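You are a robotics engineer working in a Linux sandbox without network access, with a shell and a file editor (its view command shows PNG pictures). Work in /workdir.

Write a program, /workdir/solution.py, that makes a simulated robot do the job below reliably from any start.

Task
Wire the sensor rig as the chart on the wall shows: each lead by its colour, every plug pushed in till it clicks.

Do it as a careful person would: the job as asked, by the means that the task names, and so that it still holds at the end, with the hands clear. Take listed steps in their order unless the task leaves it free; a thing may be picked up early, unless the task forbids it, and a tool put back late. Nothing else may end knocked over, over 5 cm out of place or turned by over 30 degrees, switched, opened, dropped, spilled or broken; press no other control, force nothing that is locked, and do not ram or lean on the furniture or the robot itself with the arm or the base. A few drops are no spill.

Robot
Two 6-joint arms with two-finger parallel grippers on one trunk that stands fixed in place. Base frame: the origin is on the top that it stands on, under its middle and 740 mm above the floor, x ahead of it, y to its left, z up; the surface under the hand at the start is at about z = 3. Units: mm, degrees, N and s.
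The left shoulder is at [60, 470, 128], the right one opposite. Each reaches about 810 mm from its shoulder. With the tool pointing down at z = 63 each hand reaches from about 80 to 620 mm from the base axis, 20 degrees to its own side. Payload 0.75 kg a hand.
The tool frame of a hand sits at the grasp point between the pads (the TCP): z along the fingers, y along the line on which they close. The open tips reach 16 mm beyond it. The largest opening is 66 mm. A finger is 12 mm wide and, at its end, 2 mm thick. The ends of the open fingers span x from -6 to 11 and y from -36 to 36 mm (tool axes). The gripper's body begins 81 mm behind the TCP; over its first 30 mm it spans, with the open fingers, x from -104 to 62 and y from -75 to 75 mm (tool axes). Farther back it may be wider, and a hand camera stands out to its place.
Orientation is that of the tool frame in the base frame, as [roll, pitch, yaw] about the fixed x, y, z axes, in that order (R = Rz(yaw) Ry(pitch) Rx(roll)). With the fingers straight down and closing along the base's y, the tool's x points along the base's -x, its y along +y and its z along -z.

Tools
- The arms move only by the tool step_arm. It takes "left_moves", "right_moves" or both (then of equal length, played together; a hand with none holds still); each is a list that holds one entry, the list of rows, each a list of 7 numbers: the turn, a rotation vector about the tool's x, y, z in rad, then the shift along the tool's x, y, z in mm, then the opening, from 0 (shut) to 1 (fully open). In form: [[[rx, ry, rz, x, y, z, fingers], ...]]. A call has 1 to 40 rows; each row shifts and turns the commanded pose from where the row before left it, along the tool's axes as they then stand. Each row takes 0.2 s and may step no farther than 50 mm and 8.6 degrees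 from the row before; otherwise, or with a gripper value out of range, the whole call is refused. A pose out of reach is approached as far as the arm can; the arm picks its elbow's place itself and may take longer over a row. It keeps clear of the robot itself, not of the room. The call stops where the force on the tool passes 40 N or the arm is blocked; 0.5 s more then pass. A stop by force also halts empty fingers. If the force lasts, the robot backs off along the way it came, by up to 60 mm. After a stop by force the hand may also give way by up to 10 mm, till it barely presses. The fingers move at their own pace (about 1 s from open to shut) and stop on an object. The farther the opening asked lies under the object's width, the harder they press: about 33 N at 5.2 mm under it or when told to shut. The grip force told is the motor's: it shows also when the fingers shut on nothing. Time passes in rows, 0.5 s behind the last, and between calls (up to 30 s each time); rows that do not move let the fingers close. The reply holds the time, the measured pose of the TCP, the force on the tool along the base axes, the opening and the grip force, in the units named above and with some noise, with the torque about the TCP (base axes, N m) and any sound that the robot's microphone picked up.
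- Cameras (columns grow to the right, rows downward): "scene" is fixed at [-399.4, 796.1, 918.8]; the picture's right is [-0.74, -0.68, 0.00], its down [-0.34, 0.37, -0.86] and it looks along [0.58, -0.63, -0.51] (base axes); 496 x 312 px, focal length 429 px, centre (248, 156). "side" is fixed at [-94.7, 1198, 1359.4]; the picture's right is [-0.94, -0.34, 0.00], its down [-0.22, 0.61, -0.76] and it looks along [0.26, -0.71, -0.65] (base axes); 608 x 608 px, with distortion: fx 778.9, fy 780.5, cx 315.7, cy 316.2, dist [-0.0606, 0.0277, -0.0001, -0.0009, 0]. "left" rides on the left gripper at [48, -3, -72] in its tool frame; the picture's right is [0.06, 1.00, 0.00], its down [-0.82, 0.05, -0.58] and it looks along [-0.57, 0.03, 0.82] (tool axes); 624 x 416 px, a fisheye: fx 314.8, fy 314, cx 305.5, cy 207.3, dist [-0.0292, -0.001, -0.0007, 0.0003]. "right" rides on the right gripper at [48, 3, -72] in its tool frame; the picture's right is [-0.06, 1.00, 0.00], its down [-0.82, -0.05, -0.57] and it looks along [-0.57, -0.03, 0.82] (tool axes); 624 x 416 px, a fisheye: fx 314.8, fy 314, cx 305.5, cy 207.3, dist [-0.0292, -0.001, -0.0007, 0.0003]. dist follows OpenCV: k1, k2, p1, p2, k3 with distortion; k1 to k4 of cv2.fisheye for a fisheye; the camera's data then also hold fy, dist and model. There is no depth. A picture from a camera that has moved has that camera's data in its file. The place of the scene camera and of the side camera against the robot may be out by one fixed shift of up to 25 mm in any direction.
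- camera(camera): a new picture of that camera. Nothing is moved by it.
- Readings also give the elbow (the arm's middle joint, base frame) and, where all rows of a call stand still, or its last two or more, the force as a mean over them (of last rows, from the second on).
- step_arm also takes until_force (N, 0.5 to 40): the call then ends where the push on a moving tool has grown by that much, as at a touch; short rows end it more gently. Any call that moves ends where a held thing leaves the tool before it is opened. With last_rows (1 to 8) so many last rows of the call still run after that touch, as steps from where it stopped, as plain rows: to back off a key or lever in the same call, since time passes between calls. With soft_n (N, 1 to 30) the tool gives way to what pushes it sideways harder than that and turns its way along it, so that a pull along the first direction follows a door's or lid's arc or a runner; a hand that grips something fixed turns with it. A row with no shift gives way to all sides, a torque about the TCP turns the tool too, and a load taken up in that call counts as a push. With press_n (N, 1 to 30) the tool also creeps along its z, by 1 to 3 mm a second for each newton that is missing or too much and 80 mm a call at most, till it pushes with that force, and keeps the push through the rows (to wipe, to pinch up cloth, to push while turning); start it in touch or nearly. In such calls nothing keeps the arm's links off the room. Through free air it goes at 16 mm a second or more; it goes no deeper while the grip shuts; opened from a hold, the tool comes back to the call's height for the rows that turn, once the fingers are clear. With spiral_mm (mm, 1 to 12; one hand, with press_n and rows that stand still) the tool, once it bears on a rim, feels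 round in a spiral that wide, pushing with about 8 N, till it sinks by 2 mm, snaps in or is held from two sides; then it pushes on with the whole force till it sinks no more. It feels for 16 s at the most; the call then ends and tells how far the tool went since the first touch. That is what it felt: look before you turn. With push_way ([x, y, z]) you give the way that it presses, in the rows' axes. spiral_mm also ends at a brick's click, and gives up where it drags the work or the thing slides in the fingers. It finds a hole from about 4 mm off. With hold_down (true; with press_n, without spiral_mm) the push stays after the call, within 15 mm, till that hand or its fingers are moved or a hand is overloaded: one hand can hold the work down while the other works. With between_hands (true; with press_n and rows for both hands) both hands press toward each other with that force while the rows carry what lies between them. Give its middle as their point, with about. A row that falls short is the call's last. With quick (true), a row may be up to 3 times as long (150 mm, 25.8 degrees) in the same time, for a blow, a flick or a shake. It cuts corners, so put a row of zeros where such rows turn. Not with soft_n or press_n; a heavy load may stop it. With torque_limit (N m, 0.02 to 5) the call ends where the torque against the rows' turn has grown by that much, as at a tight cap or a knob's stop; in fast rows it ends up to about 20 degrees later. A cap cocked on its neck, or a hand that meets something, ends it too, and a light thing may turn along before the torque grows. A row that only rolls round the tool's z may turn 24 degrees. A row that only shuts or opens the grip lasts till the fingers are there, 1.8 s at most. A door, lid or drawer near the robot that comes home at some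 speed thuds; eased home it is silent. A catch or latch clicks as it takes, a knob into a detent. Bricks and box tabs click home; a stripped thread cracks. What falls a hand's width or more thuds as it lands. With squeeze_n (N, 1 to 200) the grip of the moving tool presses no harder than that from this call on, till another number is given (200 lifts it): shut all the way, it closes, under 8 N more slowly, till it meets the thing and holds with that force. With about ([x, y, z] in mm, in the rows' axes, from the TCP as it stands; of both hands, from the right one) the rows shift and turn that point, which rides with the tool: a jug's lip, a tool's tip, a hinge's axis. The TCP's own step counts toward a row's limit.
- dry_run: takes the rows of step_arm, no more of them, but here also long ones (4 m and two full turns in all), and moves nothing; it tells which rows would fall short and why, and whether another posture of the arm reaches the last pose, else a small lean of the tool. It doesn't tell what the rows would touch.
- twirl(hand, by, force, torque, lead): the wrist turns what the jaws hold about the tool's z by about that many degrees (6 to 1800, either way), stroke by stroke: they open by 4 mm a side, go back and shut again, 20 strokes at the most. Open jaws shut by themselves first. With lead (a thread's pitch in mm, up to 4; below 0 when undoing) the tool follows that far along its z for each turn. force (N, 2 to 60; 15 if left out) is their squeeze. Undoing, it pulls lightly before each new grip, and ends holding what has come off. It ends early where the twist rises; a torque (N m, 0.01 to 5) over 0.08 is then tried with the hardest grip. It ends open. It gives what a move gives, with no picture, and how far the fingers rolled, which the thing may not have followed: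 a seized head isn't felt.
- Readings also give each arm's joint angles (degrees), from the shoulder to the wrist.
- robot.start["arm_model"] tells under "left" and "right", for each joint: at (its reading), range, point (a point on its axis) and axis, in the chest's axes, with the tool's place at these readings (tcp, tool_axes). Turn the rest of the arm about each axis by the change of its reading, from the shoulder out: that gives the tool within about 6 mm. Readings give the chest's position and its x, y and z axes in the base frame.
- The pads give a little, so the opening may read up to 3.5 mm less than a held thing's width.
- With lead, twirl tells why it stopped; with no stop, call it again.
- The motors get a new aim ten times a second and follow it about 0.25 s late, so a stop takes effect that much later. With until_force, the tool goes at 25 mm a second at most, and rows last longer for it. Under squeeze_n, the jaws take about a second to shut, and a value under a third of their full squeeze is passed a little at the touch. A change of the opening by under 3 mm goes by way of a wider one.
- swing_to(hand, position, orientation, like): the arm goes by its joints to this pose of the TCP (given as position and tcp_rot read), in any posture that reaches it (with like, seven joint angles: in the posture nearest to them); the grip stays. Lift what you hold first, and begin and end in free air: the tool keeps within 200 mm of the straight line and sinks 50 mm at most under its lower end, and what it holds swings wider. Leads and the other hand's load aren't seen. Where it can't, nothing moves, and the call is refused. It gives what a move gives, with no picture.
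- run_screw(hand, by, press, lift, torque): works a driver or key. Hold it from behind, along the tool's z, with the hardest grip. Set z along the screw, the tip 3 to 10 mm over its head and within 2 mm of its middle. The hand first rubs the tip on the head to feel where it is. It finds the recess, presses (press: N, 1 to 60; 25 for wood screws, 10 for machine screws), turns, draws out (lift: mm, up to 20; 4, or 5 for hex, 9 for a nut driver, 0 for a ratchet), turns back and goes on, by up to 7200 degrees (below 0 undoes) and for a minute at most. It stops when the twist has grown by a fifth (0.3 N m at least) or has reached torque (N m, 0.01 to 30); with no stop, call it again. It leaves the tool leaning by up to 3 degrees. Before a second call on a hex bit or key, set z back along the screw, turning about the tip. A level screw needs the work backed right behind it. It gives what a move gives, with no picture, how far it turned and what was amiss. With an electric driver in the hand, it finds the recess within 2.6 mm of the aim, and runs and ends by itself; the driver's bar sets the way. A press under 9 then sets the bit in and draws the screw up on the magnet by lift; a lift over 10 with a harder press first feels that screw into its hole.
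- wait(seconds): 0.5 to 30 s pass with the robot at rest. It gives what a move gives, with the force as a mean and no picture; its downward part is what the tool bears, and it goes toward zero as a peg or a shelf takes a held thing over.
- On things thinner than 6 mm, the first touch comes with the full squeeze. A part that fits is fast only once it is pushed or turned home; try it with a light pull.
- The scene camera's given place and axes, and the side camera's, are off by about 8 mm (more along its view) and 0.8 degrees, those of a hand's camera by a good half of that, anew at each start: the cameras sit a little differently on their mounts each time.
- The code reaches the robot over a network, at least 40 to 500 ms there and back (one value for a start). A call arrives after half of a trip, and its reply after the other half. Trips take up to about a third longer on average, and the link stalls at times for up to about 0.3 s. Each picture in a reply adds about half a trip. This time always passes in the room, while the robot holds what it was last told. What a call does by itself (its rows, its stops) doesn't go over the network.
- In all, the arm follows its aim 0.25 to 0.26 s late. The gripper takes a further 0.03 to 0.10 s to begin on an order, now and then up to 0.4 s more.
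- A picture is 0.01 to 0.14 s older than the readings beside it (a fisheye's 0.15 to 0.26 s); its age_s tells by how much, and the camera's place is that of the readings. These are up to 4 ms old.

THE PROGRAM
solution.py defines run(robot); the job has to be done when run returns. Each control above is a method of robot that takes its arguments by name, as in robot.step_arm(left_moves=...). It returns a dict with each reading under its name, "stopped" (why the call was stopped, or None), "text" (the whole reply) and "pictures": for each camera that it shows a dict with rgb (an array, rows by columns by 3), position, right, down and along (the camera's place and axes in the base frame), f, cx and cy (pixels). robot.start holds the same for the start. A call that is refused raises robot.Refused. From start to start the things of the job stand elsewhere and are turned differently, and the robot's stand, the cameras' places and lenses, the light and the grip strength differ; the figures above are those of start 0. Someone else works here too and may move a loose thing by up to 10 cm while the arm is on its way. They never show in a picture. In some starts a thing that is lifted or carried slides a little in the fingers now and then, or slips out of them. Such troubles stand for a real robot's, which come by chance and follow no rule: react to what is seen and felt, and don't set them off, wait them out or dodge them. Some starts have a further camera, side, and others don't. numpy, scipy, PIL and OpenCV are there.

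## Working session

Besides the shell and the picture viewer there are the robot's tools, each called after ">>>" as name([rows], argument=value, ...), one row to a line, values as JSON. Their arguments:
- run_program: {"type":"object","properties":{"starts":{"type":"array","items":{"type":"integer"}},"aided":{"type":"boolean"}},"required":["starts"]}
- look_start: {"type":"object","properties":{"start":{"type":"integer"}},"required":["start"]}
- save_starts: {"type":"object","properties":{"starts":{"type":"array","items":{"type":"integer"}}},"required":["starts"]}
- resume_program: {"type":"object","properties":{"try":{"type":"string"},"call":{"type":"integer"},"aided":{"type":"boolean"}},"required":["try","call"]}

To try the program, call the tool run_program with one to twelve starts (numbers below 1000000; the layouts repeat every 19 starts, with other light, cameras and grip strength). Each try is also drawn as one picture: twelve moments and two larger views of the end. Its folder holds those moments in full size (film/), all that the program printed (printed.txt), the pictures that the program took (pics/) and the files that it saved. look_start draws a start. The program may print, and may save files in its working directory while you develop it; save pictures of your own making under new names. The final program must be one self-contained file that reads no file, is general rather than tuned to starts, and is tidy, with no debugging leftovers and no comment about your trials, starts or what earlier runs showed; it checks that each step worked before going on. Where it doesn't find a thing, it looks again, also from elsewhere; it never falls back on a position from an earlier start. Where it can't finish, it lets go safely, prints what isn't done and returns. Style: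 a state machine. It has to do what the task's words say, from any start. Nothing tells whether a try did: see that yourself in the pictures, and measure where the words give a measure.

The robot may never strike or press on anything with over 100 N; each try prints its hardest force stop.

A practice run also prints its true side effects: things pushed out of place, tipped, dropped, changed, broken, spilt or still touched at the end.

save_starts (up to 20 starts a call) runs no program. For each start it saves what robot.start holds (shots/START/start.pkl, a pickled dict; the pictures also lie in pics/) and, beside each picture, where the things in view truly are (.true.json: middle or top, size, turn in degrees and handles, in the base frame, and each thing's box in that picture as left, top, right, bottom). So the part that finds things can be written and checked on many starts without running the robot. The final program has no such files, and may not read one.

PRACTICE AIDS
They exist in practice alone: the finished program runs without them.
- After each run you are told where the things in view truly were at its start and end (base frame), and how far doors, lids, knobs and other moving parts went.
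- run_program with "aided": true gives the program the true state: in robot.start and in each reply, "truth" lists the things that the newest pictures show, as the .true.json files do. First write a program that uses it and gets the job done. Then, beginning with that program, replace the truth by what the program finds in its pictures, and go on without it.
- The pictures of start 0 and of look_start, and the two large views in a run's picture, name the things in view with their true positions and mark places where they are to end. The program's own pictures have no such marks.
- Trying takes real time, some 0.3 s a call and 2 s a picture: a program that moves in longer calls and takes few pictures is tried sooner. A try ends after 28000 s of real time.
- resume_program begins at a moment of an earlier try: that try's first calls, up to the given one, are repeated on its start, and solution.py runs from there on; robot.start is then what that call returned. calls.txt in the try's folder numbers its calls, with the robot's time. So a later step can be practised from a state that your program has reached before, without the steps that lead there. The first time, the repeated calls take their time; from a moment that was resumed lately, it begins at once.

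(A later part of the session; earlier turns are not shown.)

>>> run_program(starts=[23,25,26,27,29,30])

```text
start 23: the program ran to its end; ended at 423 s after 341 calls; force stops 0; side effects: none; picture: runs/017_start23/film.png
truly, at the start (base frame, mm): yellow lead middle [265.0, -129.0, 6.0]; yellow plug middle [383.0, -83.0, 11.0], turned -88.0 degrees; yellow plug middle [386.0, -167.0, 11.0], turned -88.0 degrees; blue lead middle [243.0, 8.0, 6.0]; blue plug middle [365.0, 43.0, 11.0], turned -93.0 degrees; blue plug middle [360.0, -41.0, 11.0], turned -93.0 degrees; orange lead middle [271.0, -353.0, 6.0]; orange plug middle [397.0, -366.0, 11.0], turned -115.0 degrees; orange plug middle [362.0, -442.0, 11.0], turned -115.0 degrees; green lead middle [214.0, -228.0, 6.0]; green plug middle [341.0, -228.0, 11.0], turned -110.0 degrees; green plug middle [313.0, -307.0, 11.0], turned -110.0 degrees; black loupe middle [210.0, 410.0, 20.0], turned -90.0 degrees; red caddy middle [400.0, 290.0, 15.0], turned -90.0 degrees; orange oilstone middle [200.0, 338.0, 13.0], turned 0.0 degrees; marking blue tin middle [210.0, 255.0, 16.0], turned -90.0 degrees
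truly, at the end (base frame, mm): yellow lead middle [355.0, -69.0, 33.0]; yellow plug middle [461.0, 40.0, 53.0], turned -89.0 degrees; yellow plug middle [461.0, -178.0, 54.0], turned -90.0 degrees; blue lead middle [345.0, -91.0, 30.0]; blue plug middle [461.0, -50.0, 53.0], turned -89.0 degrees; blue plug middle [461.0, -133.0, 53.0], turned -89.0 degrees; orange lead middle [345.0, -311.0, 32.0]; orange plug middle [461.0, -268.0, 54.0], turned -89.0 degrees; orange plug middle [461.0, -350.0, 54.0], turned -91.0 degrees; green lead middle [354.0, -331.0, 35.0]; green plug middle [461.0, -223.0, 54.0], turned -89.0 degrees; green plug middle [461.0, -440.0, 54.0], turned -91.0 degrees; black loupe middle [210.0, 410.0, 20.0], turned -90.0 degrees; red caddy middle [400.0, 290.0, 15.0], turned -90.0 degrees; orange oilstone middle [200.0, 338.0, 13.0], turned 0.0 degrees; marking blue tin middle [210.0, 255.0, 16.0], turned -90.0 degrees
The rig is wired as the chart shows.

start 25: the program ran to its end; ended at 728 s after 528 calls; force stops 0; side effects: none; picture: runs/017_start25/film.png
truly, at the start (base frame, mm): yellow lead middle [168.0, -228.0, 6.0]; yellow plug middle [288.0, -186.0, 11.0], turned -90.0 degrees; yellow plug middle [288.0, -269.0, 11.0], turned -90.0 degrees; blue lead middle [288.0, -15.0, 6.0]; blue plug middle [412.0, -37.0, 11.0], turned -120.0 degrees; blue plug middle [371.0, -110.0, 11.0], turned -120.0 degrees; orange lead middle [285.0, -323.0, 7.0]; orange plug middle [401.0, -272.0, 11.0], turned -85.0 degrees; orange plug middle [408.0, -356.0, 11.0], turned -85.0 degrees; green lead middle [240.0, -265.0, 7.0]; green plug middle [361.0, -226.0, 11.0], turned -92.0 degrees; green plug middle [358.0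, -311.0, 11.0], turned -92.0 degrees; small oiler middle [210.0, 180.0, 59.0], turned -90.0 degrees; marking blue tin middle [210.0, 255.0, 16.0], turned -90.0 degrees; red caddy middle [400.0, 290.0, 15.0], turned -90.0 degrees; orange oilstone middle [200.0, 338.0, 13.0], turned 0.0 degrees
truly, at the end (base frame, mm): yellow lead middle [355.0, -77.0, 33.0]; yellow plug middle [461.0, 40.0, 53.0], turned -89.0 degrees; yellow plug middle [461.0, -177.0, 54.0], turned -90.0 degrees; blue lead middle [346.0, -93.0, 28.0]; blue plug middle [461.0, -50.0, 54.0], turned -89.0 degrees; blue plug middle [461.0, -132.0, 53.0], turned -90.0 degrees; orange lead middle [344.0, -305.0, 33.0]; orange plug middle [460.0, -268.0, 54.0], turned -90.0 degrees; orange plug middle [460.0, -350.0, 54.0], turned -91.0 degrees; green lead middle [350.0, -303.0, 33.0]; green plug middle [388.0, -111.0, 16.0], turned -23.0 degrees; green plug middle [461.0, -440.0, 54.0], turned -91.0 degrees; black loupe middle [210.0, 410.0, 20.0], turned -90.0 degrees; orange oilstone middle [200.0, 338.0, 13.0], turned 0.0 degrees; red caddy middle [400.0, 290.0, 15.0], turned -90.0 degrees; marking blue tin middle [210.0, 255.0, 16.0], turned -90.0 degrees
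push: no click with the nose -1 mm in
approach: the plug is not where it was seen
approach: the plug is not where it was seen
approach: the plug is not where it was seen
approach: the plug is not where it was seen
approach: the plug is not where it was seen
approach: the plug is not where it was seen
approach: the plug is not where it was seen
approach: the plug is not where it was seen
approach: the plug is not where it was seen
approach: the plug is not where it was seen
approach: the plug is not where it was seen
approach: the plug is not where it was seen
approach: the plug is not where it was seen
approach: the plug is not where it was seen
approach: the plug is not where it was seen
approach: the plug is not where it was seen
approach: the plug is not where it was seen
approach: the plug is not where it was seen
approach: the plug is not where it was seen
approach: the plug is not where it was seen
approach: the plug is not where it was seen
approach: the plug is not where it was seen
approach: the plug is not where it was seen
approach: the plug is not where it was seen
approach: the plug is not where it was seen
Not plugged in: hub port 3

start 26: the program ran to its end; ended at 500 s after 377 calls; force stops 0; side effects: none; picture: runs/017_start26/film.png
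truly, at the start (base frame, mm): yellow lead middle [182.0, -163.0, 6.0]; yellow plug middle [297.0, -111.0, 11.0], turned -85.0 degrees; yellow plug middle [304.0, -194.0, 11.0], turned -85.0 degrees; blue lead middle [242.0, 29.0, 6.0]; blue plug middle [368.0, 43.0, 11.0], turned -103.0 degrees; blue plug middle [349.0, -39.0, 11.0], turned -103.0 degrees; orange lead middle [274.0, -342.0, 8.0]; orange plug middle [397.0, -375.0, 11.0], turned -122.0 degrees; orange plug middle [350.0, -443.0, 11.0], turned -125.0 degrees; green lead middle [302.0, -265.0, 6.0]; green plug middle [392.0, -176.0, 11.0], turned -65.0 degrees; green plug middle [428.0, -252.0, 11.0], turned -65.0 degrees; black loupe middle [210.0, 410.0, 20.0], turned -90.0 degrees; red caddy middle [400.0, 290.0, 15.0], turned -90.0 degrees; orange oilstone middle [200.0, 338.0, 13.0], turned 0.0 degrees; marking blue tin middle [210.0, 255.0, 16.0], turned -90.0 degrees
truly, at the end (base frame, mm): yellow lead middle [355.0, -69.0, 30.0]; yellow plug middle [461.0, 40.0, 52.0], turned -90.0 degrees; yellow plug middle [461.0, -178.0, 53.0], turned -89.0 degrees; blue lead middle [346.0, -84.0, 27.0]; blue plug middle [461.0, -50.0, 53.0], turned -91.0 degrees; blue plug middle [461.0, -132.0, 52.0], turned -90.0 degrees; orange lead middle [394.0, -250.0, 54.0]; orange plug middle [461.0, -268.0, 54.0], turned -89.0 degrees; orange plug middle [461.0, -349.0, 53.0], turned 89.0 degrees; green lead middle [356.0, -333.0, 28.0]; green plug middle [461.0, -223.0, 53.0], turned -89.0 degrees; green plug middle [461.0, -440.0, 53.0], turned -90.0 degrees; black loupe middle [210.0, 410.0, 20.0], turned -90.0 degrees; red caddy middle [400.0, 290.0, 15.0], turned -90.0 degrees; orange oilstone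 middle [200.0, 338.0, 13.0], turned 0.0 degrees; marking blue tin middle [210.0, 255.0, 16.0], turned -90.0 degrees
The rig is wired as the chart shows.

start 27: the program ran to its end; ended at 436 s after 344 calls; force stops 0; side effects: none; picture: runs/017_start27/film.png
truly, at the start (base frame, mm): yellow lead middle [218.0, -149.0, 6.0]; yellow plug middle [324.0, -79.0, 11.0], turned -76.0 degrees; yellow plug middle [345.0, -160.0, 11.0], turned -76.0 degrees; blue lead middle [277.0, -2.0, 6.0]; blue plug middle [389.0, 58.0, 11.0], turned -81.0 degrees; blue plug middle [402.0, -25.0, 11.0], turned -81.0 degrees; orange lead middle [175.0, -322.0, 6.0]; orange plug middle [298.0, -290.0, 11.0], turned -95.0 degrees; orange plug middle [291.0, -374.0, 11.0], turned -95.0 degrees; green lead middle [308.0, -293.0, 6.0]; green plug middle [410.0, -217.0, 11.0], turned -73.0 degrees; green plug middle [435.0, -298.0, 11.0], turned -73.0 degrees; black loupe middle [210.0, 410.0, 20.0], turned -90.0 degrees; red caddy middle [400.0, 290.0, 15.0], turned -90.0 degrees; orange oilstone middle [200.0, 338.0, 13.0], turned 0.0 degrees; marking blue tin middle [210.0, 255.0, 16.0], turned -90.0 degrees
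truly, at the end (base frame, mm): yellow lead middle [355.0, -68.0, 33.0]; yellow plug middle [461.0, 40.0, 53.0], turned -89.0 degrees; yellow plug middle [461.0, -177.0, 54.0], turned -91.0 degrees; blue lead middle [345.0, -87.0, 30.0]; blue plug middle [461.0, -50.0, 53.0], turned -90.0 degrees; blue plug middle [460.0, -132.0, 54.0], turned -90.0 degrees; orange lead middle [345.0, -304.0, 33.0]; orange plug middle [461.0, -267.0, 54.0], turned -90.0 degrees; orange plug middle [461.0, -350.0, 54.0], turned -91.0 degrees; green lead middle [359.0, -321.0, 56.0]; green plug middle [460.0, -223.0, 53.0], turned -89.0 degrees; green plug middle [460.0, -439.0, 53.0], turned -92.0 degrees; black loupe middle [210.0, 410.0, 20.0], turned -90.0 degrees; red caddy middle [400.0, 290.0, 15.0], turned -90.0 degrees; orange oilstone middle [200.0, 338.0, 13.0], turned 0.0 degrees; marking blue tin middle [210.0, 255.0, 16.0], turned -90.0 degrees
The rig is wired as the chart shows.

start 29: the program ran to its end; ended at 465 s after 338 calls; force stops 0; side effects: none; picture: runs/017_start29/film.png
truly, at the start (base frame, mm): yellow lead middle [215.0, -157.0, 6.0]; yellow plug middle [323.0, -91.0, 11.0], turned -77.0 degrees; yellow plug middle [341.0, -173.0, 11.0], turned -79.0 degrees; blue lead middle [228.0, 15.0, 6.0]; blue plug middle [349.0, 51.0, 11.0], turned -93.0 degrees; blue plug middle [345.0, -33.0, 11.0], turned -93.0 degrees; orange lead middle [265.0, -378.0, 6.0]; orange plug middle [391.0, -373.0, 11.0], turned -107.0 degrees; orange plug middle [367.0, -453.0, 11.0], turned -107.0 degrees; green lead middle [270.0, -253.0, 6.0]; green plug middle [395.0, -233.0, 11.0], turned -101.0 degrees; green plug middle [379.0,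 -316.0, 11.0], turned -101.0 degrees; small oiler middle [210.0, 180.0, 59.0], turned -90.0 degrees; marking blue tin middle [210.0, 255.0, 16.0], turned -90.0 degrees; red caddy middle [400.0, 290.0, 15.0], turned -90.0 degrees; orange oilstone middle [200.0, 338.0, 13.0], turned 0.0 degrees
truly, at the end (base frame, mm): yellow lead middle [355.0, -68.0, 32.0]; yellow plug middle [461.0, 40.0, 52.0], turned -89.0 degrees; yellow plug middle [461.0, -178.0, 54.0], turned -90.0 degrees; blue lead middle [345.0, -87.0, 29.0]; blue plug middle [461.0, -50.0, 53.0], turned -90.0 degrees; blue plug middle [460.0, -132.0, 53.0], turned -90.0 degrees; orange lead middle [345.0, -304.0, 31.0]; orange plug middle [461.0, -268.0, 54.0], turned -89.0 degrees; orange plug middle [461.0, -350.0, 54.0], turned -91.0 degrees; green lead middle [355.0, -333.0, 33.0]; green plug middle [461.0, -223.0, 54.0], turned -88.0 degrees; green plug middle [461.0, -440.0, 54.0], turned -90.0 degrees; black loupe middle [210.0, 410.0, 20.0], turned -90.0 degrees; orange oilstone middle [200.0, 338.0, 13.0], turned 0.0 degrees; red caddy middle [400.0, 290.0, 15.0], turned -90.0 degrees; marking blue tin middle [210.0, 255.0, 16.0], turned -90.0 degrees
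The rig is wired as the chart shows.

start 30: the program ran to its end; ended at 1006 s after 565 calls; force stops 0; side effects: none; picture: runs/017_start30/film.png
truly, at the start (base frame, mm): yellow lead middle [171.0, -213.0, 6.0]; yellow plug middle [260.0, -116.0, 11.0], turned -63.0 degrees; yellow plug middle [281.0, -184.0, 11.0], turned -45.0 degrees; blue lead middle [275.0, -62.0, 6.0]; blue plug middle [382.0, -1.0, 11.0], turned -75.0 degrees; blue plug middle [404.0, -82.0, 11.0], turned -75.0 degrees; orange lead middle [285.0, -364.0, 8.0]; orange plug middle [409.0, -368.0, 11.0], turned -108.0 degrees; orange plug middle [383.0, -448.0, 11.0], turned -112.0 degrees; green lead middle [257.0, -280.0, 9.0]; green plug middle [378.0, -225.0, 11.0], turned -83.0 degrees; green plug middle [374.0, -307.0, 11.0], turned -81.0 degrees; red caddy middle [400.0, 290.0, 15.0], turned -90.0 degrees; black loupe middle [210.0, 410.0, 20.0], turned -90.0 degrees; orange oilstone middle [200.0, 338.0, 13.0], turned 0.0 degrees; marking blue tin middle [210.0, 255.0, 16.0], turned -90.0 degrees
truly, at the end (base frame, mm): yellow lead middle [346.0, -104.0, 21.0]; yellow plug middle [461.0, 40.0, 53.0], turned -88.0 degrees; yellow plug middle [392.0, -217.0, 14.0], turned -64.0 degrees; blue lead middle [355.0, -55.0, 32.0]; blue plug middle [460.0, -50.0, 52.0], turned -90.0 degrees; blue plug middle [460.0, -132.0, 52.0], turned -92.0 degrees; orange lead middle [345.0, -308.0, 30.0]; orange plug middle [461.0, -268.0, 53.0], turned -90.0 degrees; orange plug middle [461.0, -350.0, 54.0], turned -90.0 degrees; green lead middle [359.0, -313.0, 35.0]; green plug middle [461.0, -223.0, 53.0], turned -89.0 degrees; green plug middle [460.0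, -439.0, 54.0], turned -91.0 degrees; red caddy middle [400.0, 290.0, 15.0], turned -90.0 degrees; black loupe middle [210.0, 410.0, 20.0], turned -90.0 degrees; orange oilstone middle [200.0, 338.0, 13.0], turned 0.0 degrees; marking blue tin middle [210.0, 255.0, 16.0], turned -90.0 degrees
push: no click with the nose -1 mm in
push: no click with the nose -1 mm in
push: no click with the nose -1 mm in
approach: the plug is not where it was seen
approach: the plug is not where it was seen
approach: the plug is not where it was seen
approach: the plug is not where it was seen
approach: the plug is not where it was seen
approach: the plug is not where it was seen
approach: the plug is not where it was seen
approach: the plug is not where it was seen
approach: the plug is not where it was seen
approach: the plug is not where it was seen
approach: the plug is not where it was seen
approach: the plug is not where it was seen
approach: the plug is not where it was seen
approach: the plug is not where it was seen
approach: the plug is not where it was seen
approach: the plug is not where it was seen
approach: the plug is not where it was seen
approach: the plug is not where it was seen
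approach: the plug is not where it was seen
approach: the plug is not where it was seen
approach: the plug is not where it was seen
approach: the plug is not where it was seen
approach: the plug is not where it was seen
approach: the plug is not where it was seen
approach: the plug is not where it was seen
Not plugged in: hub port 2
```

```bash
cd /workdir && python3 tmp/s.py 017
```

```text
== runs/017_start23
 find_rig pic5 read_chart pic6
pic7 b(-112,159) h-3>2 r c0.0 f0.96 g13.8 P[9.8 -0.5 2.1]F18
pic12 b(-107,245) h31>1 r c0.0 f0.94 g13.1 P[10.2 -0.6 0.6]F18
pic17 y(-88,118) h2>0 r c1.0 f0.96 g14.1 P[9.5 -0.8 1.2]F16
pic22 y(-86,29) h-14>3 r c0.0 f0.94 g13.0 P[10.2 -0.4 1.6]F20
pic27 g(-131,-30) h-20>4 r c0.0 f0.96 g13.9 P[10. -0.8 2.1]F23
pic32 o(-75,-170) h-25>5 r c0.0 f0.96 g13.9 P[9.4 0.2 3.]F20
pic37 o(-112,-248) h-32>6 r c0.0 f0.94 g13.1 P[10.5 0.2 2.7]F26
pic42 g(-155,-128) h-54>7 r c0.0 f0.94 g13.1 P[11.6 0.4 2.6]F28
pic46 survey 1:1.2 0:0.8 2:0.1 4:0.3 3:0.1 4:0.3 3:None 5:0.5 7:0.4 6:0.5 2:-0.6 1:2.2 0:None inspect <The rig is wired as the chart shows.>
== runs/017_start25
 find_rig pic5 read_chart pic6
pic7 b(-102,87) h-30>2 r c0.0 f0.96 g14.0 P[9.5 -0.1 0.6]F16
pic12 b(-59,162) h-16>1 r c0.0 f0.94 g13.0 L[-1.7, 0.2, -3.9] P[10. 0.1 3.2]F23
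pic17 y(-184,14) h-0>0 r c0.8 f0.94 g14.0 <push: no click with the nose -1 mm in> P[-46.9 -3.9 18.2]F8 P[10.7 -0.7 -0.2]F13
pic24 y(-180,-59) h-60>3 r c0.0 f0.94 g13.2 P[10.6 -0.5 1.5]F20
pic33 g(-114,-119) h-20>7 r c0.0 f0.94 g13.2 L[-0.9, -1.6, -0.4] P[10.3 0.3 2.9]F26
pic38 g(-82,97) h73>4 r c0.0 f0.94 <approach: the plug is not where it was seen> recover let_go
pic41 o(-70,-74) h6>5 r c0.0 f0.94 g13.6 P[10.5 -0.8 2.]F20
pic46 o(-64,-158) h2>6 r c0.3 f0.94 g13.1 P[9.8 0.1 2.5]F23
pic51 g(-84,95) h75>4 r c0.0 f0.94 <approach: the plug is not where it was seen> recover let_go
pic54 g(-84,96) h75>4 r c0.0 f0.90 <approach: the plug is not where it was seen> recover let_go
pic57 g(-84,95) h75>4 r c0.0 f0.93 <approach: the plug is not where it was seen> recover let_go
pic60 g(-84,95) h75>4 r c0.0 f0.92 <approach: the plug is not where it was seen> recover let_go
pic63 g(-84,95) h75>4 r c0.0 f0.90 <approach: the plug is not where it was seen> recover let_go
pic66 g(-84,95) h74>4 r c0.0 f0.96 <approach: the plug is not where it was seen> recover let_go
pic69 g(-84,95) h75>4 r c0.0 f0.90 <approach: the plug is not where it was seen> recover let_go
pic72 g(-84,95) h75>4 r c0.0 f0.89 <approach: the plug is not where it was seen> recover let_go
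pic75 g(-84,95) h75>4 r c0.0 f0.93 <approach: the plug is not where it was seen> recover let_go
pic78 g(-84,96) h75>4 r c0.0 f0.93 <approach: the plug is not where it was seen> recover let_go
pic84 g(-86,90) h75>4 r c0.0 f0.79 <approach: the plug is not where it was seen> recover let_go
pic87 g(-84,96) h76>4 r c0.0 f0.96 <approach: the plug is not where it was seen> recover let_go
pic90 g(-84,95) h74>4 r c0.0 f0.94 <approach: the plug is not where it was seen> recover let_go
pic93 g(-84,95) h75>4 r c0.0 f0.93 <approach: the plug is not where it was seen> recover let_go
pic96 g(-84,95) h74>4 r c0.0 f0.89 <approach: the plug is not where it was seen> recover let_go
pic99 g(-84,95) h75>4 r c0.0 f0.94 <approach: the plug is not where it was seen> recover let_go
pic102 g(-84,95) h75>4 r c0.0 f0.90 <approach: the plug is not where it was seen> recover let_go
pic105 g(-84,95) h75>4 r c0.0 f0.94 <approach: the plug is not where it was seen> recover let_go
pic108 g(-84,95) h75>4 r c0.0 f0.88 <approach: the plug is not where it was seen> recover let_go
pic111 g(-84,95) h75>4 r c0.0 f0.94 <approach: the plug is not where it was seen> recover let_go
pic114 g(-84,95) h75>4 r c0.0 f0.89 <approach: the plug is not where it was seen> recover let_go
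pic117 g(-84,95) h75>4 r c0.0 f0.93 <approach: the plug is not where it was seen> recover let_go
pic120 g(-84,95) h74>4 r c0.0 f0.93 <approach: the plug is not where it was seen> recover let_go
pic123 g(-84,95) h75>4 r c0.0 f0.92 <approach: the plug is not where it was seen> let_go give_up <Not plugged in: hub port 3>
== runs/017_start26
 find_rig pic5 read_chart pic6
pic8 g(-44,-50) h25>7 r p27 r0 b0 c0.8 f0.94 g14.2 P[10.2 0.3 3.9]F23
pic14 o(-135,-264) h-41>6 r c0.0 f0.96 g13.2 P[9.7 0.2 2.7]F23
pic19 g(-81,25) h49>4 r c0.7 f0.96 g13.7 P[8.8 -0.6 2.1]F18
pic25 b(-123,160) h-13>2 r c0.0 f0.96 g14.3 P[7.7 0.1 0.6]F16
pic31 b(-103,244) h27>1 r c0.0 f0.94 g13.1 P[9.8 -0.2 0.1]F16
pic36 y(-175,90) h5>0 r c1.0 f0.76 g13.1 P[9.3 0.1 -0.1]F16
pic42 y(-167,3) h-47>3 r c0.0 f0.94 g13.0 P[9.9 -0.4 0.8]F20
pic48 o(-130,-249) h-102>5 r c0.0 f0.76 g13.0 P[9.6 -0.3 1.7]F26
pic52 survey 1:1.4 0:-0.1 2:-1.3 4:-0.4 3:-0.1 4:-0.4 3:-0.2 5:0.2 7:0.2 6:0.2 inspect press_home
pic57 survey 1:1.3 0:-0.1 2:-0.9 4:-0.4 3:-0.2 4:-0.5 3:-0.7 5:0.4 7:0.2 6:0.1 inspect <The rig is wired as the chart shows.>
== runs/017_start27
 find_rig pic5 read_chart pic7
pic9 g(-36,-96) h17>7 r p27 r0 b0 c0.8 f0.96 g13.9 P[9.8 -0.2 3.4]F23
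pic15 g(-64,-13) h27>4 r c0.2 f0.94 g13.5 P[10.7 -0.7 2.3]F23
pic20 b(-70,176) h9>2 r c0.0 f0.96 g14.0 P[9.2 -0.7 2.5]F18
pic25 b(-84,262) h28>1 r c0.0 f0.94 g13.0 P[10.2 -0.4 0.7]F18
pic30 y(-148,123) h14>0 r c0.9 f0.94 g14.5 P[10.3 -0.7 0.6]F16
pic35 y(-126,36) h-22>3 r c0.0 f0.94 g13.2 P[10.6 -0.5 2.5]F23
pic40 o(-138,-107) h-11>5 r c0.0 f0.92 g14.1 P[10.6 -0.7 2.7]F23
pic45 o(-181,-179) h-3>6 r c0.0 f0.94 g13.2 P[10.6 -0.6 2.7]F23
pic49 survey 1:1.5 0:0.6 2:-0.5 4:-0.6 3:-0.4 4:-0.9 3:None 5:0.2 7:0.0 6:0.0 inspect <The rig is wired as the chart shows.>
== runs/017_start29
 find_rig pic5 read_chart pic6
pic8 g(-93,-117) h-10>7 r c0.0 f0.96 g13.9 P[9.9 -0.4 4.]F23
pic13 b(-127,167) h-3>2 r c0.0 f0.94 g13.9 P[8.5 -0.5 1.2]F18
pic18 b(-122,253) h35>1 r c0.0 f0.94 g13.3 P[9.4 -0.5 0.4]F18
pic23 y(-149,110) h13>0 r c0.9 f0.94 g13.8 P[8.9 -0.5 0.3]F16
pic28 y(-130,23) h-26>3 r c0.0 f0.94 g13.3 P[9.6 -0.8 1.6]F18
pic33 g(-77,-33) h32>4 r p27 r0 b0 c0.8 f0.94 g13.2 P[9.8 -0.5 2.4]F23
pic38 o(-81,-176) h-18>5 r c0.0 f0.94 g13.9 P[9.3 -0.6 3.5]F20
pic43 o(-107,-258) h-32>6 r c0.0 f0.94 g13.1 P[10.7 -0.5 2.6]F23
pic47 survey 1:1.3 0:-0.0 2:-0.9 4:None 3:-0.5 4:-0.2 3:None 5:0.1 7:0.4 6:0.2 inspect <The rig is wired as the chart shows.>
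== runs/017_start30
 find_rig pic5 read_chart pic8
pic10 o(-63,-170) h-18>5 r c0.0 f0.94 g13.1 P[10.4 -0.3 2.8]F20
pic16 b(-68,120) h15>2 r c0.0 f0.94 g14.0 P[8.2 -0.5 0.9]F18
pic22 b(-91,204) h16>1 r c0.0 f0.94 g13.0 <push: no click with the nose -1 mm in> P[-44.4 -3.4 21.9]F8 P[9.5 -0.8 0.4]F16
pic30 o(-91,-253) h-27>6 r c0.0 f0.96 g13.1 P[10.4 -1. 3.9]F23
pic36 g(-98,-105) h7>7 r c0.0 f0.94 <# back 0 gap 26 err [-0.3 -3.1  0.3]> g13.2 <push: no click with the nose -1 mm in> P[-45.1 -1.6 33.4]F8 L[-1.9, -2.7, -1.2] <push: no click with the nose -1 mm in> P[-46.1 1.7 29.3]F8 P[8.7 -0.3 4.4]F20
pic46 g(-94,-22) h14>4 r c0.0 f0.94 g13.0 P[10.6 -0.8 2.9]F23
pic52 y(-213,88) h26>0 r c1.0 f0.96 g14.0 P[9.6 -1.7 1.3]F16
pic57 y(-78,-15) h33>3 r c0.8 f0.94 <approach: the plug is not where it was seen> recover let_go
pic60 y(-78,-15) h33>3 r p27 r0 b0 c0.8 f0.93 <approach: the plug is not where it was seen> recover let_go
pic63 y(-78,-15) h33>3 r p27 r0 b0 c0.8 f0.93 <approach: the plug is not where it was seen> recover let_go
pic66 y(-78,-15) h34>3 r p27 r0 b0 c0.8 f0.93 <approach: the plug is not where it was seen> recover let_go
pic69 y(-78,-15) h33>3 r p27 r0 b0 c0.8 f0.94 <approach: the plug is not where it was seen> recover let_go
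pic72 y(-78,-15) h33>3 r c0.8 f0.93 <approach: the plug is not where it was seen> recover let_go
pic75 y(-78,-15) h33>3 r c0.8 f0.93 <approach: the plug is not where it was seen> recover let_go
pic78 y(-78,-15) h33>3 r c0.8 f0.94 <approach: the plug is not where it was seen> recover let_go
pic81 y(-78,-15) h33>3 r c0.8 f0.96 <approach: the plug is not where it was seen> recover let_go
pic84 y(-78,-15) h33>3 r c0.8 f0.92 <approach: the plug is not where it was seen> recover let_go
pic87 y(-78,-15) h33>3 r p27 r0 b0 c0.8 f0.96 <approach: the plug is not where it was seen> recover let_go
pic90 y(-78,-15) h33>3 r p27 r0 b0 c0.8 f0.94 <approach: the plug is not where it was seen> recover let_go
pic93 y(-78,-15) h33>3 r p27 r0 b0 c0.8 f0.93 <approach: the plug is not where it was seen> recover let_go
pic96 y(-78,-15) h33>3 r p27 r0 b0 c0.8 f0.96 <approach: the plug is not where it was seen> recover let_go
pic99 y(-78,-15) h33>3 r p27 r0 b0 c0.8 f0.94 <approach: the plug is not where it was seen> recover let_go
pic102 y(-77,-15) h33>3 r p27 r0 b0 c0.8 f0.94 <approach: the plug is not where it was seen> recover let_go
pic105 y(-78,-15) h33>3 r p27 r0 b0 c0.8 f0.90 <approach: the plug is not where it was seen> recover let_go
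pic108 y(-78,-15) h33>3 r p27 r0 b0 c0.8 f0.92 <approach: the plug is not where it was seen> recover let_go
pic111 y(-78,-15) h33>3 r c0.8 f0.94 <approach: the plug is not where it was seen> recover let_go
pic114 y(-78,-15) h33>3 r p27 r0 b0 c0.8 f0.93 <approach: the plug is not where it was seen> recover let_go
pic117 y(-77,-15) h33>3 r p27 r0 b0 c0.8 f0.92 <approach: the plug is not where it was seen> recover let_go
pic120 y(-78,-15) h33>3 r p27 r0 b0 c0.8 f0.93 <approach: the plug is not where it was seen> recover let_go
pic123 y(-77,-15) h33>3 r p27 r0 b0 c0.8 f0.94 <approach: the plug is not where it was seen> recover let_go
pic126 y(-78,-15) h33>3 r p27 r0 b0 c0.8 f0.93 <approach: the plug is not where it was seen> recover let_go
pic129 y(-78,-15) h33>3 r c0.8 f0.93 <approach: the plug is not where it was seen> let_go give_up <Not plugged in: hub port 2>
```

```bash
cd /workdir && ls src tmp runs | head -120 && wc -l src/*.py && cat src/70_job.py
```

```text
runs:
002_start0
003_start0
004_start0
004_start4
004_start7
005_start0
006_start0
007_start0
008_start0
009_start0
010_start0
011_start0
012_start0
013_start0
014_start0
014_start12
014_start14
014_start9
015_start0
016_start1
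016_start12
016_start14
016_start2
016_start3
016_start5
017_start23
017_start25
017_start26
017_start27
017_start29
017_start30

src:
10_geometry.py
20_calibration.py
30_rig.py
35_chart.py
40_plugs.py
50_arm.py
60_planning.py
70_job.py

tmp:
a.png
base.py
build.sh
d0.pkl
d4.pkl
d7.pkl
debug.py
exp_common.py
geo.py
kin.py
m.py
m_right0.png
m_right1.png
m_scene0.png
m_scene1.png
m_side0.png
m_side1.png
mont.py
mount.py
p.sh
plug0.py
rig0.py
s.py
sight.pkl
t1.py
t10.py
t11.py
t12.py
t13.py
t14.py
t15.py
t16.py
t17.py
t18.py
t19.py
t2.py
t20.py
t21.py
t22.py
t23.py
t24.py
t25.py
t26.py
t27.py
t28.py
t29.py
t3.py
t30.py
t4.py
t5.py
t6.py
t7.py
t8.py
t9.py
  248 src/10_geometry.py
  222 src/20_calibration.py
  172 src/30_rig.py
  104 src/35_chart.py
  162 src/40_plugs.py
  165 src/50_arm.py
  215 src/60_planning.py
  393 src/70_job.py
 1681 total
# ---------------------------------------------------------------- the job

def viewpoints(*rows):
    return [Pose(np.array(row[:3], float), attitude(row[3] * DEG, row[4] * DEG)) for row in rows]


# Poses of the hand as x, y, z, yaw and pitch; those for searching and parking are in the base frame.
SEARCH_VIEWS = viewpoints((290, -200, 240, 0, 38), (250, -120, 260, 0, 42), (290, -300, 240, 0, 38),
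                          (340, -200, 220, 0, 30), (280, -20, 260, 10, 38))
PARKING = dict(zip(("right", "left"), viewpoints((300, -420, 260, 0, 0), (300, 360, 260, 0, 0))))
CALIBRATION_VIEWS = {
    "right": viewpoints((-190, 0, 230, 0, 5), (-170, -120, 150, 20, 25), (-90, -20, 100, 0, 32), (-110, 110, 130, 10, 32)),
    "left": viewpoints((-190, 190, 210, -25, 30), (-190, 220, 190, -20, 12), (-110, 250, 130, -20, 30), (-90, 200, 105, 0, 32))}
CHART_VIEWS = viewpoints((-235, 20, 245, 0, 43), (-200, -40, 260, 0, 48), (-200, 70, 260, 0, 48), (-270, 20, 270, 0, 45),
                         (-170, 0, 200, 0, 38))
OVERVIEWS = viewpoints((-215, 95, 215, 0, 14), (-225, -95, 215, 0, 10), (-300, 0, 220, 0, 8), (-150, 170, 160, 10, 20),
                       (-150, -170, 160, -10, 20), (-140, 0, 160, 0, 15), (-210, 220, 220, 20, 15), (-230, -240, 220, -20, 5))
INSPECTION_VIEWS = viewpoints((-95, 200, 135, 0, 24), (-90, 45, 135, 0, 20), (-90, -45, 135, 0, 20), (-90, -195, 135, 0, 20),
                              (-110, -150, 150, 0, 28), (-110, 0, 150, 0, 28), (-110, 160, 150, 10, 28))
SOCKET_NAMES = ("the far left device", "the near left device", "hub port 1", "hub port 2", "hub port 3", "hub port 4",
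                "the near right device", "the far right device")
SURE = 0.6
MOST_SETBACKS = 25


class Job:
    """Each state is a method that returns the next one; a Setback leads to the state recover."""

    def __init__(self, robot):
        self.calibration = Calibration(robot.start)
        self.arms = [Arm(robot, side, self.calibration) for side in ("right", "left")]
        self.wiring = {}
        self.filled, self.loose = set(), set()
        self.tried = []
        self.setbacks = self.misses = 0
        self.overviews, self.close_views = [], []
        self.pressed = Counter()
        self.plug = self.socket = self.grasp = self.hold = self.axes = None
        self.bias = np.zeros(3)

    def run(self):
        state = self.find_rig
        while state:
            try:
                state = state()
            except Setback as setback:
                print(f"{state.__name__}: {setback}")
                self.setbacks += 1
                if state == self.give_up:
                    break
                if state == self.recover:
                    self.hold = None
                state = self.recover if self.setbacks < MOST_SETBACKS else self.give_up
        left_open = [name for socket, name in enumerate(SOCKET_NAMES) if socket not in self.filled - self.loose]
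        print("Not plugged in: " + ", ".join(left_open) if left_open else "The rig is wired as the chart shows.")

    # ---- helpers

    def rise(self):
        pose = self.arm.pose
        if pose.p[2] < 130:
            self.arm.move(pose.shifted((140 - pose.p[2]) * Z - 15 * X))

    def park(self, arm):
        arm.opening = 1.0
        arm.move(self.calibration.base @ PARKING[arm.side])

    def take_turn(self, arm):
        if arm is not self.arm:
            self.rise()
            self.park(self.arm)
            self.arm = arm
        if not arm.calibrated:
            self.calibrate([])

    def look_from(self, pose, match=0):
        """A picture from a pose, or from as near it as the arm reaches with ease."""
        arm = self.arm
        inward = unit((self.calibration.base.apply(arm.chain.points[0]) - pose.p) * (X + Y))
        nearer = (pose.shifted(distance * inward) for distance in range(0, 100, 8))
        self.rise()
        arm.opening = 1.0
        arm.move(next((option for option in nearer if arm.strain(option) < 0.7), pose))
        return arm.look(self.filled, match)

    def calibrate(self, views):
        """Learns how the arm and its camera differ from their readings."""
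        arm = self.arm
        for pose in CALIBRATION_VIEWS[arm.side]:
            views.append(self.look_from(pose, match=0 if self.filled else 3))
            if not arm.calibrated and len(views) >= 3:
                mount = measure_mount(views, self.calibration.mounts[arm.side], arm.gap)
                if mount:
                    self.calibration.add_mount(arm.side, *mount)
                    arm.calibrated = True
        arm.calibrated &= sum(view.located for view in views) >= 3
        if not arm.calibrated:
            raise Setback(f"the {arm.side} arm could not be calibrated")

    def look_for_plugs(self, wanted):
        """Looks from one place after another till all wanted plugs are seen well, else adds doubtful ones."""
        plugs, self.overviews = [], []
        for pose in OVERVIEWS:
            view = self.look_from(pose)
            self.overviews.append(view)
            for plug in find_plugs(view, wanted, self.filled):
                plug.clutter = clutter(view, plug.pose)
                plugs = distinct(plugs + [plug])
            missing = wanted - Counter(plug.colour for plug in plugs if plug.merit > SURE)
            if not missing:
                break
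        return [plug for plug in plugs if plug.merit > SURE or missing[plug.colour]]

    def doubt(self, plug):
        return 12 * plug.clutter + 4 * self.attempts(plug) + 3 * (plug.merit < SURE)

    def attempts(self, plug):
        return sum(colour == plug.colour and np.linalg.norm(place - plug.pose.p) < 30 for colour, place in self.tried)

    def choose(self, plug, socket):
        self.plug, self.socket, self.hold, self.misses = plug, socket, None, 0
        self.grasp = plan_grasp(self.arms, plug, socket, self.filled - {socket})
        return self.grasp is not None

    def measure_hold(self):
        """Finds the plug in the fingers; gives how far the picture puts its nose from the readings."""
        arm = self.arm
        if not arm.holding:
            raise Setback("the plug has left the fingers")
        view = arm.look(self.filled)
        plug = find_held(view, self.plug.colour, self.hold)
        if plug:
            self.hold = view.tool.inverse() @ plug.pose
        else:
            self.misses += 1
        return (view.tool @ self.hold).apply(NOSE_REACH * X) - self.nose()

    def nose(self):
        return (self.arm.pose @ self.hold).apply(NOSE_REACH * X)

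    def draw_clear(self):
        """Draws the held plug back from the rig and lifts it."""
        pose, nose = self.arm.pose, self.nose()
        back = pose.shifted(-max(0, nose[0] + 52) * X)
        if nose[2] < 30:
            back = back.shifted(10 * Z)
        self.arm.move(back, back.shifted(max(0, CARRY_Z - (back @ self.hold).p[2]) * Z), stride=15)

    def lower(self, tool, back=0):
        """Comes down to a pose, or so far behind it and then slides up to it."""
        arm, backward = self.arm, backward_of(tool)
        landing = tool.shifted(back * backward)
        arm.move(landing.shifted(45 * Z), landing.shifted(26 * Z), stride=8)
        for height, gain in ((20, 1), (14, 0.6), (8, 0.5), (3.5, 0.5)):
            arm.edge(landing.shifted(height * Z), gain)
        for distance in range(back - 6, -1, -6):
            arm.edge(tool.shifted(distance * backward + 3 * Z))
        arm.edge(tool)

    def grip(self):
        self.arm.set_gap(0)
        if not self.arm.holding:
            raise Setback(f"the fingers closed to {self.arm.gap} mm, which is not a plug's width")
        self.hold = centred(self.arm.pose.inverse() @ self.plug.pose)

    # ---- states

    def find_rig(self):
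        right, left = self.arms
        self.calibration.assume_rig(*RIG_GUESS)
        if self.calibration.base.inverse().apply(left.pose.p)[1] < 300:
            self.park(left)
        for pose in SEARCH_VIEWS:
            view = self.look_from(self.calibration.base @ pose, match=6)
            if view.located:
                self.calibrate([view])
                return self.read_chart
        raise Setback("the rig was not found")

    def read_chart(self):
        chart = Chart()
        for pose in CHART_VIEWS:
            view = self.look_from(pose)
            if view.located:
                chart.add(view, self.arm.gap)
            self.wiring = chart.wiring()
            if self.wiring:
                return self.survey
        raise Setback("the chart could not be read")

    def survey(self):
        """Looks over the loose plugs and chooses the next one, its socket and its grasp."""
        self.take_turn(self.arms[0])
        wanted = Counter(colour for socket, colour in self.wiring.items() if socket not in self.filled)
        if not wanted or any(arm.popped for arm in self.arms):
            return self.inspect
        tasks = order_tasks(self.look_for_plugs(wanted), self.wiring, self.filled)
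        for _, plug, socket in sorted(tasks, key=lambda task: task[0] + self.doubt(task[1])):
            if self.choose(plug, socket):
                return self.approach
        return self.inspect

    def approach(self):
        """Hovers over the plug, makes sure that it still lies there and measures it closely."""
        arm, expected = self.grasp.arm, self.plug
        self.take_turn(arm)
        self.tried.append((expected.colour, expected.pose.p))
        arm.opening = GRASP_GAP / FULL_GAP
        arm.move(grasp_pose(expected.pose, self.grasp.hold()).shifted(95 * Z))
        self.close_views = [arm.look(self.filled)]
        for plug in find_plugs(self.close_views[0], [expected.colour], self.filled):
            if np.linalg.norm(plug.point(GRIP_AT) - expected.point(GRIP_AT)) < 20 and plug.merit > min(SURE, expected.merit):
                self.plug = plug
        if not self.choose(self.plug, self.socket) or self.grasp.arm is not arm:
            raise Setback("the plug cannot be taken as it lies")
        tool = grasp_pose(self.plug.pose, self.grasp.hold())
        arm.move(tool.shifted(70 * Z), tool.shifted(46 * Z))
        self.close_views.append(arm.look(self.filled))
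        plug = fit_plug(self.close_views[1], expected.colour, self.plug.pose, (10, 10, 3, 0.08, 0.4))
        if plug.fit < 0.5 or plug.blur > 0.6 or np.linalg.norm(plug.pose.p - self.plug.pose.p) > 12:
            raise Setback("the plug is not where it was seen")
        self.plug = plug
        return self.take

    def take(self):
        """Closes the fingers on the plug and lifts it, going in and out under any lead that crosses it."""
        arm, plug = self.arm, self.plug
        ways = ways_in(self.grasp, plug, self.close_views, self.filled)
        if not ways:
            raise Setback("there is no room for the fingers")
        tool, gap, back = ways[3 * max(self.attempts(plug) - 1, 0) % len(ways)]
        arm.opening = gap / FULL_GAP
        self.lower(tool, back)
        self.grip()
        if back:
            arm.move(arm.pose.shifted((back + 20) * backward_of(tool) + 8 * Z), stride=10)
        self.draw_clear()
        self.measure_hold()
        return self.line_up

    def line_up(self):
        """Brings the plug's nose to the mouth of the socket."""
        arm = self.arm
        _, self.axes = plan_insertion(arm, self.hold, self.socket, self.filled)
        if self.axes is None or self.misses >= 3:
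            return self.lay_down
        self.bias = np.zeros(3)
        over = self.goal(58)
        arm.move(over.shifted((CARRY_Z - SOCKETS[self.socket, 2]) * Z), self.goal(45))
        arm.move(self.goal(30), stride=5)
        arm.edge(self.goal(26), 1)
        arm.edge(self.goal(21))
        before = self.nose()
        self.bias = self.measure_hold()
        if np.linalg.norm(self.nose() - before) > 3:
            self.misses += 1
            self.draw_clear()
            return self.line_up
        for distance in (16, 12, 8, 5, 3):
            arm.edge(self.goal(distance))
        for distance in (2.5, 2, 1.5):
            if np.linalg.norm(self.entry()[1:]) > 1:
                arm.edge(self.goal(distance))
        return self.push

    def goal(self, distance):
        return (plug_at_socket(self.socket, distance, self.axes) @ self.hold.inverse()).shifted(-self.bias)

    def entry(self):
        """Where the nose is from the socket's mouth."""
        return self.nose() + self.bias - SOCKETS[self.socket]

    def push(self):
        """Pushes harder and harder along the socket's axis till the plug clicks."""
        arm = self.arm
        arm.clicked = False
        with contextlib.suppress(Setback):
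            arm.edge(self.goal(0))
            arm.edge(self.goal(-2.5), 0.3)
            for force in np.arange(3, 34, 2.5):
                depth = self.entry()[0]
                if arm.clicked or arm.force[0] < -33 or force > 8 and depth < 1.5:
                    break
                arm.lean(force * X, 0.4 * arm.pose.step_to(self.goal(-depth)))
        arm.relax()
        if arm.clicked:
            return self.release
        print(f"push: no click with the nose {self.entry()[0]:.0f} mm in")
        self.misses += 1
        self.draw_clear()
        self.measure_hold()
        return self.line_up

    def release(self):
        self.filled.add(self.socket)
        self.hold = None
        self.arm.set_gap(GRASP_GAP)
        self.arm.move(self.arm.pose.shifted(45 * self.axes[:, 2] - 10 * X), stride=20)
        return self.survey

    def lay_down(self):
        """Lays the held plug on the mat, to take it anew."""
        tool = plan_lay_down(self.arm, self.hold, self.socket, self.filled, self.overviews)
        if tool is None:
            raise Setback("there is no place to lay the plug down")
        self.arm.move(tool.shifted((CARRY_Z - LYING_Z) * Z))
        self.lower(tool)
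        self.hold = None
        self.setbacks += 1
        self.arm.set_gap(GRASP_GAP)
        return self.survey if self.setbacks < MOST_SETBACKS else self.give_up

    def inspect(self):
        """Checks in close pictures which sockets have their plug, and whether it is all the way in."""
        for arm in self.arms:
            arm.popped = False
        seen = defaultdict(list)
        for pose in INSPECTION_VIEWS:
            near = [socket for socket in self.wiring if abs(SOCKETS[socket, 1] - pose.p[1]) < 100]
            if all(any(plug.fit > 0.85 for plug in seen[socket]) for socket in near):
                continue
            view = self.look_from(pose)
            for socket in near:
                plug = find_in_socket(view, self.wiring[socket], socket)
                seen[socket] += [plug] if plug else []
        before, self.filled = self.filled, {socket for socket in seen if seen[socket]}
        proud = {socket: np.average([-SEATED_RIM - plug.pose.p[0] for plug in seen[socket]],
                                    weights=[(plug.fit - 0.5) ** 2 for plug in seen[socket]]) for socket in self.filled}
        self.loose = {socket for socket in proud if proud[socket] > (1.2 if self.pressed[socket] < 2 else 2.5)}
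        for socket in sorted(self.loose, key=lambda socket: self.pressed[socket]):
            plug = Plug(self.wiring[socket], Pose(SOCKETS[socket] - (SEATED_RIM + proud[socket]) * X, np.eye(3)))
            if self.pressed[socket] < 4 and self.choose(plug, socket):
                return self.press_home
        if len(self.filled) == len(self.wiring):
            return self.finish
        if self.filled == before:
            raise Setback("a plug was not found")
        return self.survey

    def press_home(self):
        """Takes hold of a plug that stands proud of its socket and pushes it all the way in."""
        arm = self.grasp.arm
        self.take_turn(arm)
        self.pressed[self.socket] += 1
        tool = grasp_pose(self.plug.pose, self.grasp.hold())
        arm.opening = GRASP_GAP / FULL_GAP
        arm.move(tool.shifted(70 * Z), tool.shifted(46 * Z))
        arm.look(self.filled)
        self.lower(tool)
        self.grip()
        self.hold = None
        with contextlib.suppress(Setback):
            for force in np.arange(5, 21, 3.0):
                arm.lean(force * X, np.zeros(6))
        arm.relax()
        self.axes = turn(self.grasp.roll * X)
        return self.release

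    def recover(self):
        """Gets the hand free, keeping a plug that it holds well."""
        arm = self.arm
        arm.relax()
        arm.send([], 4)
        if arm.holding and self.hold is not None:
            self.misses += 1
            self.draw_clear()
            return self.line_up if self.misses < 6 else self.let_go
        return self.let_go

    def let_go(self):
        arm = self.arm
        if arm.holding and self.hold is not None:
            height = (arm.pose @ self.hold).p[2] - LYING_Z
            self.hold = None
            arm.move(arm.pose.shifted(-(height - 4) * Z), stride=12)
        if arm.opening == 0:
            arm.set_gap(GRASP_GAP)
        self.rise()
        return self.survey if self.wiring else self.find_rig

    def finish(self):
        self.rise()
        self.park(self.arm)

    def give_up(self):
        self.arm.relax()
        self.let_go()
        self.finish()


def run(robot):
    Job(robot).run()
```

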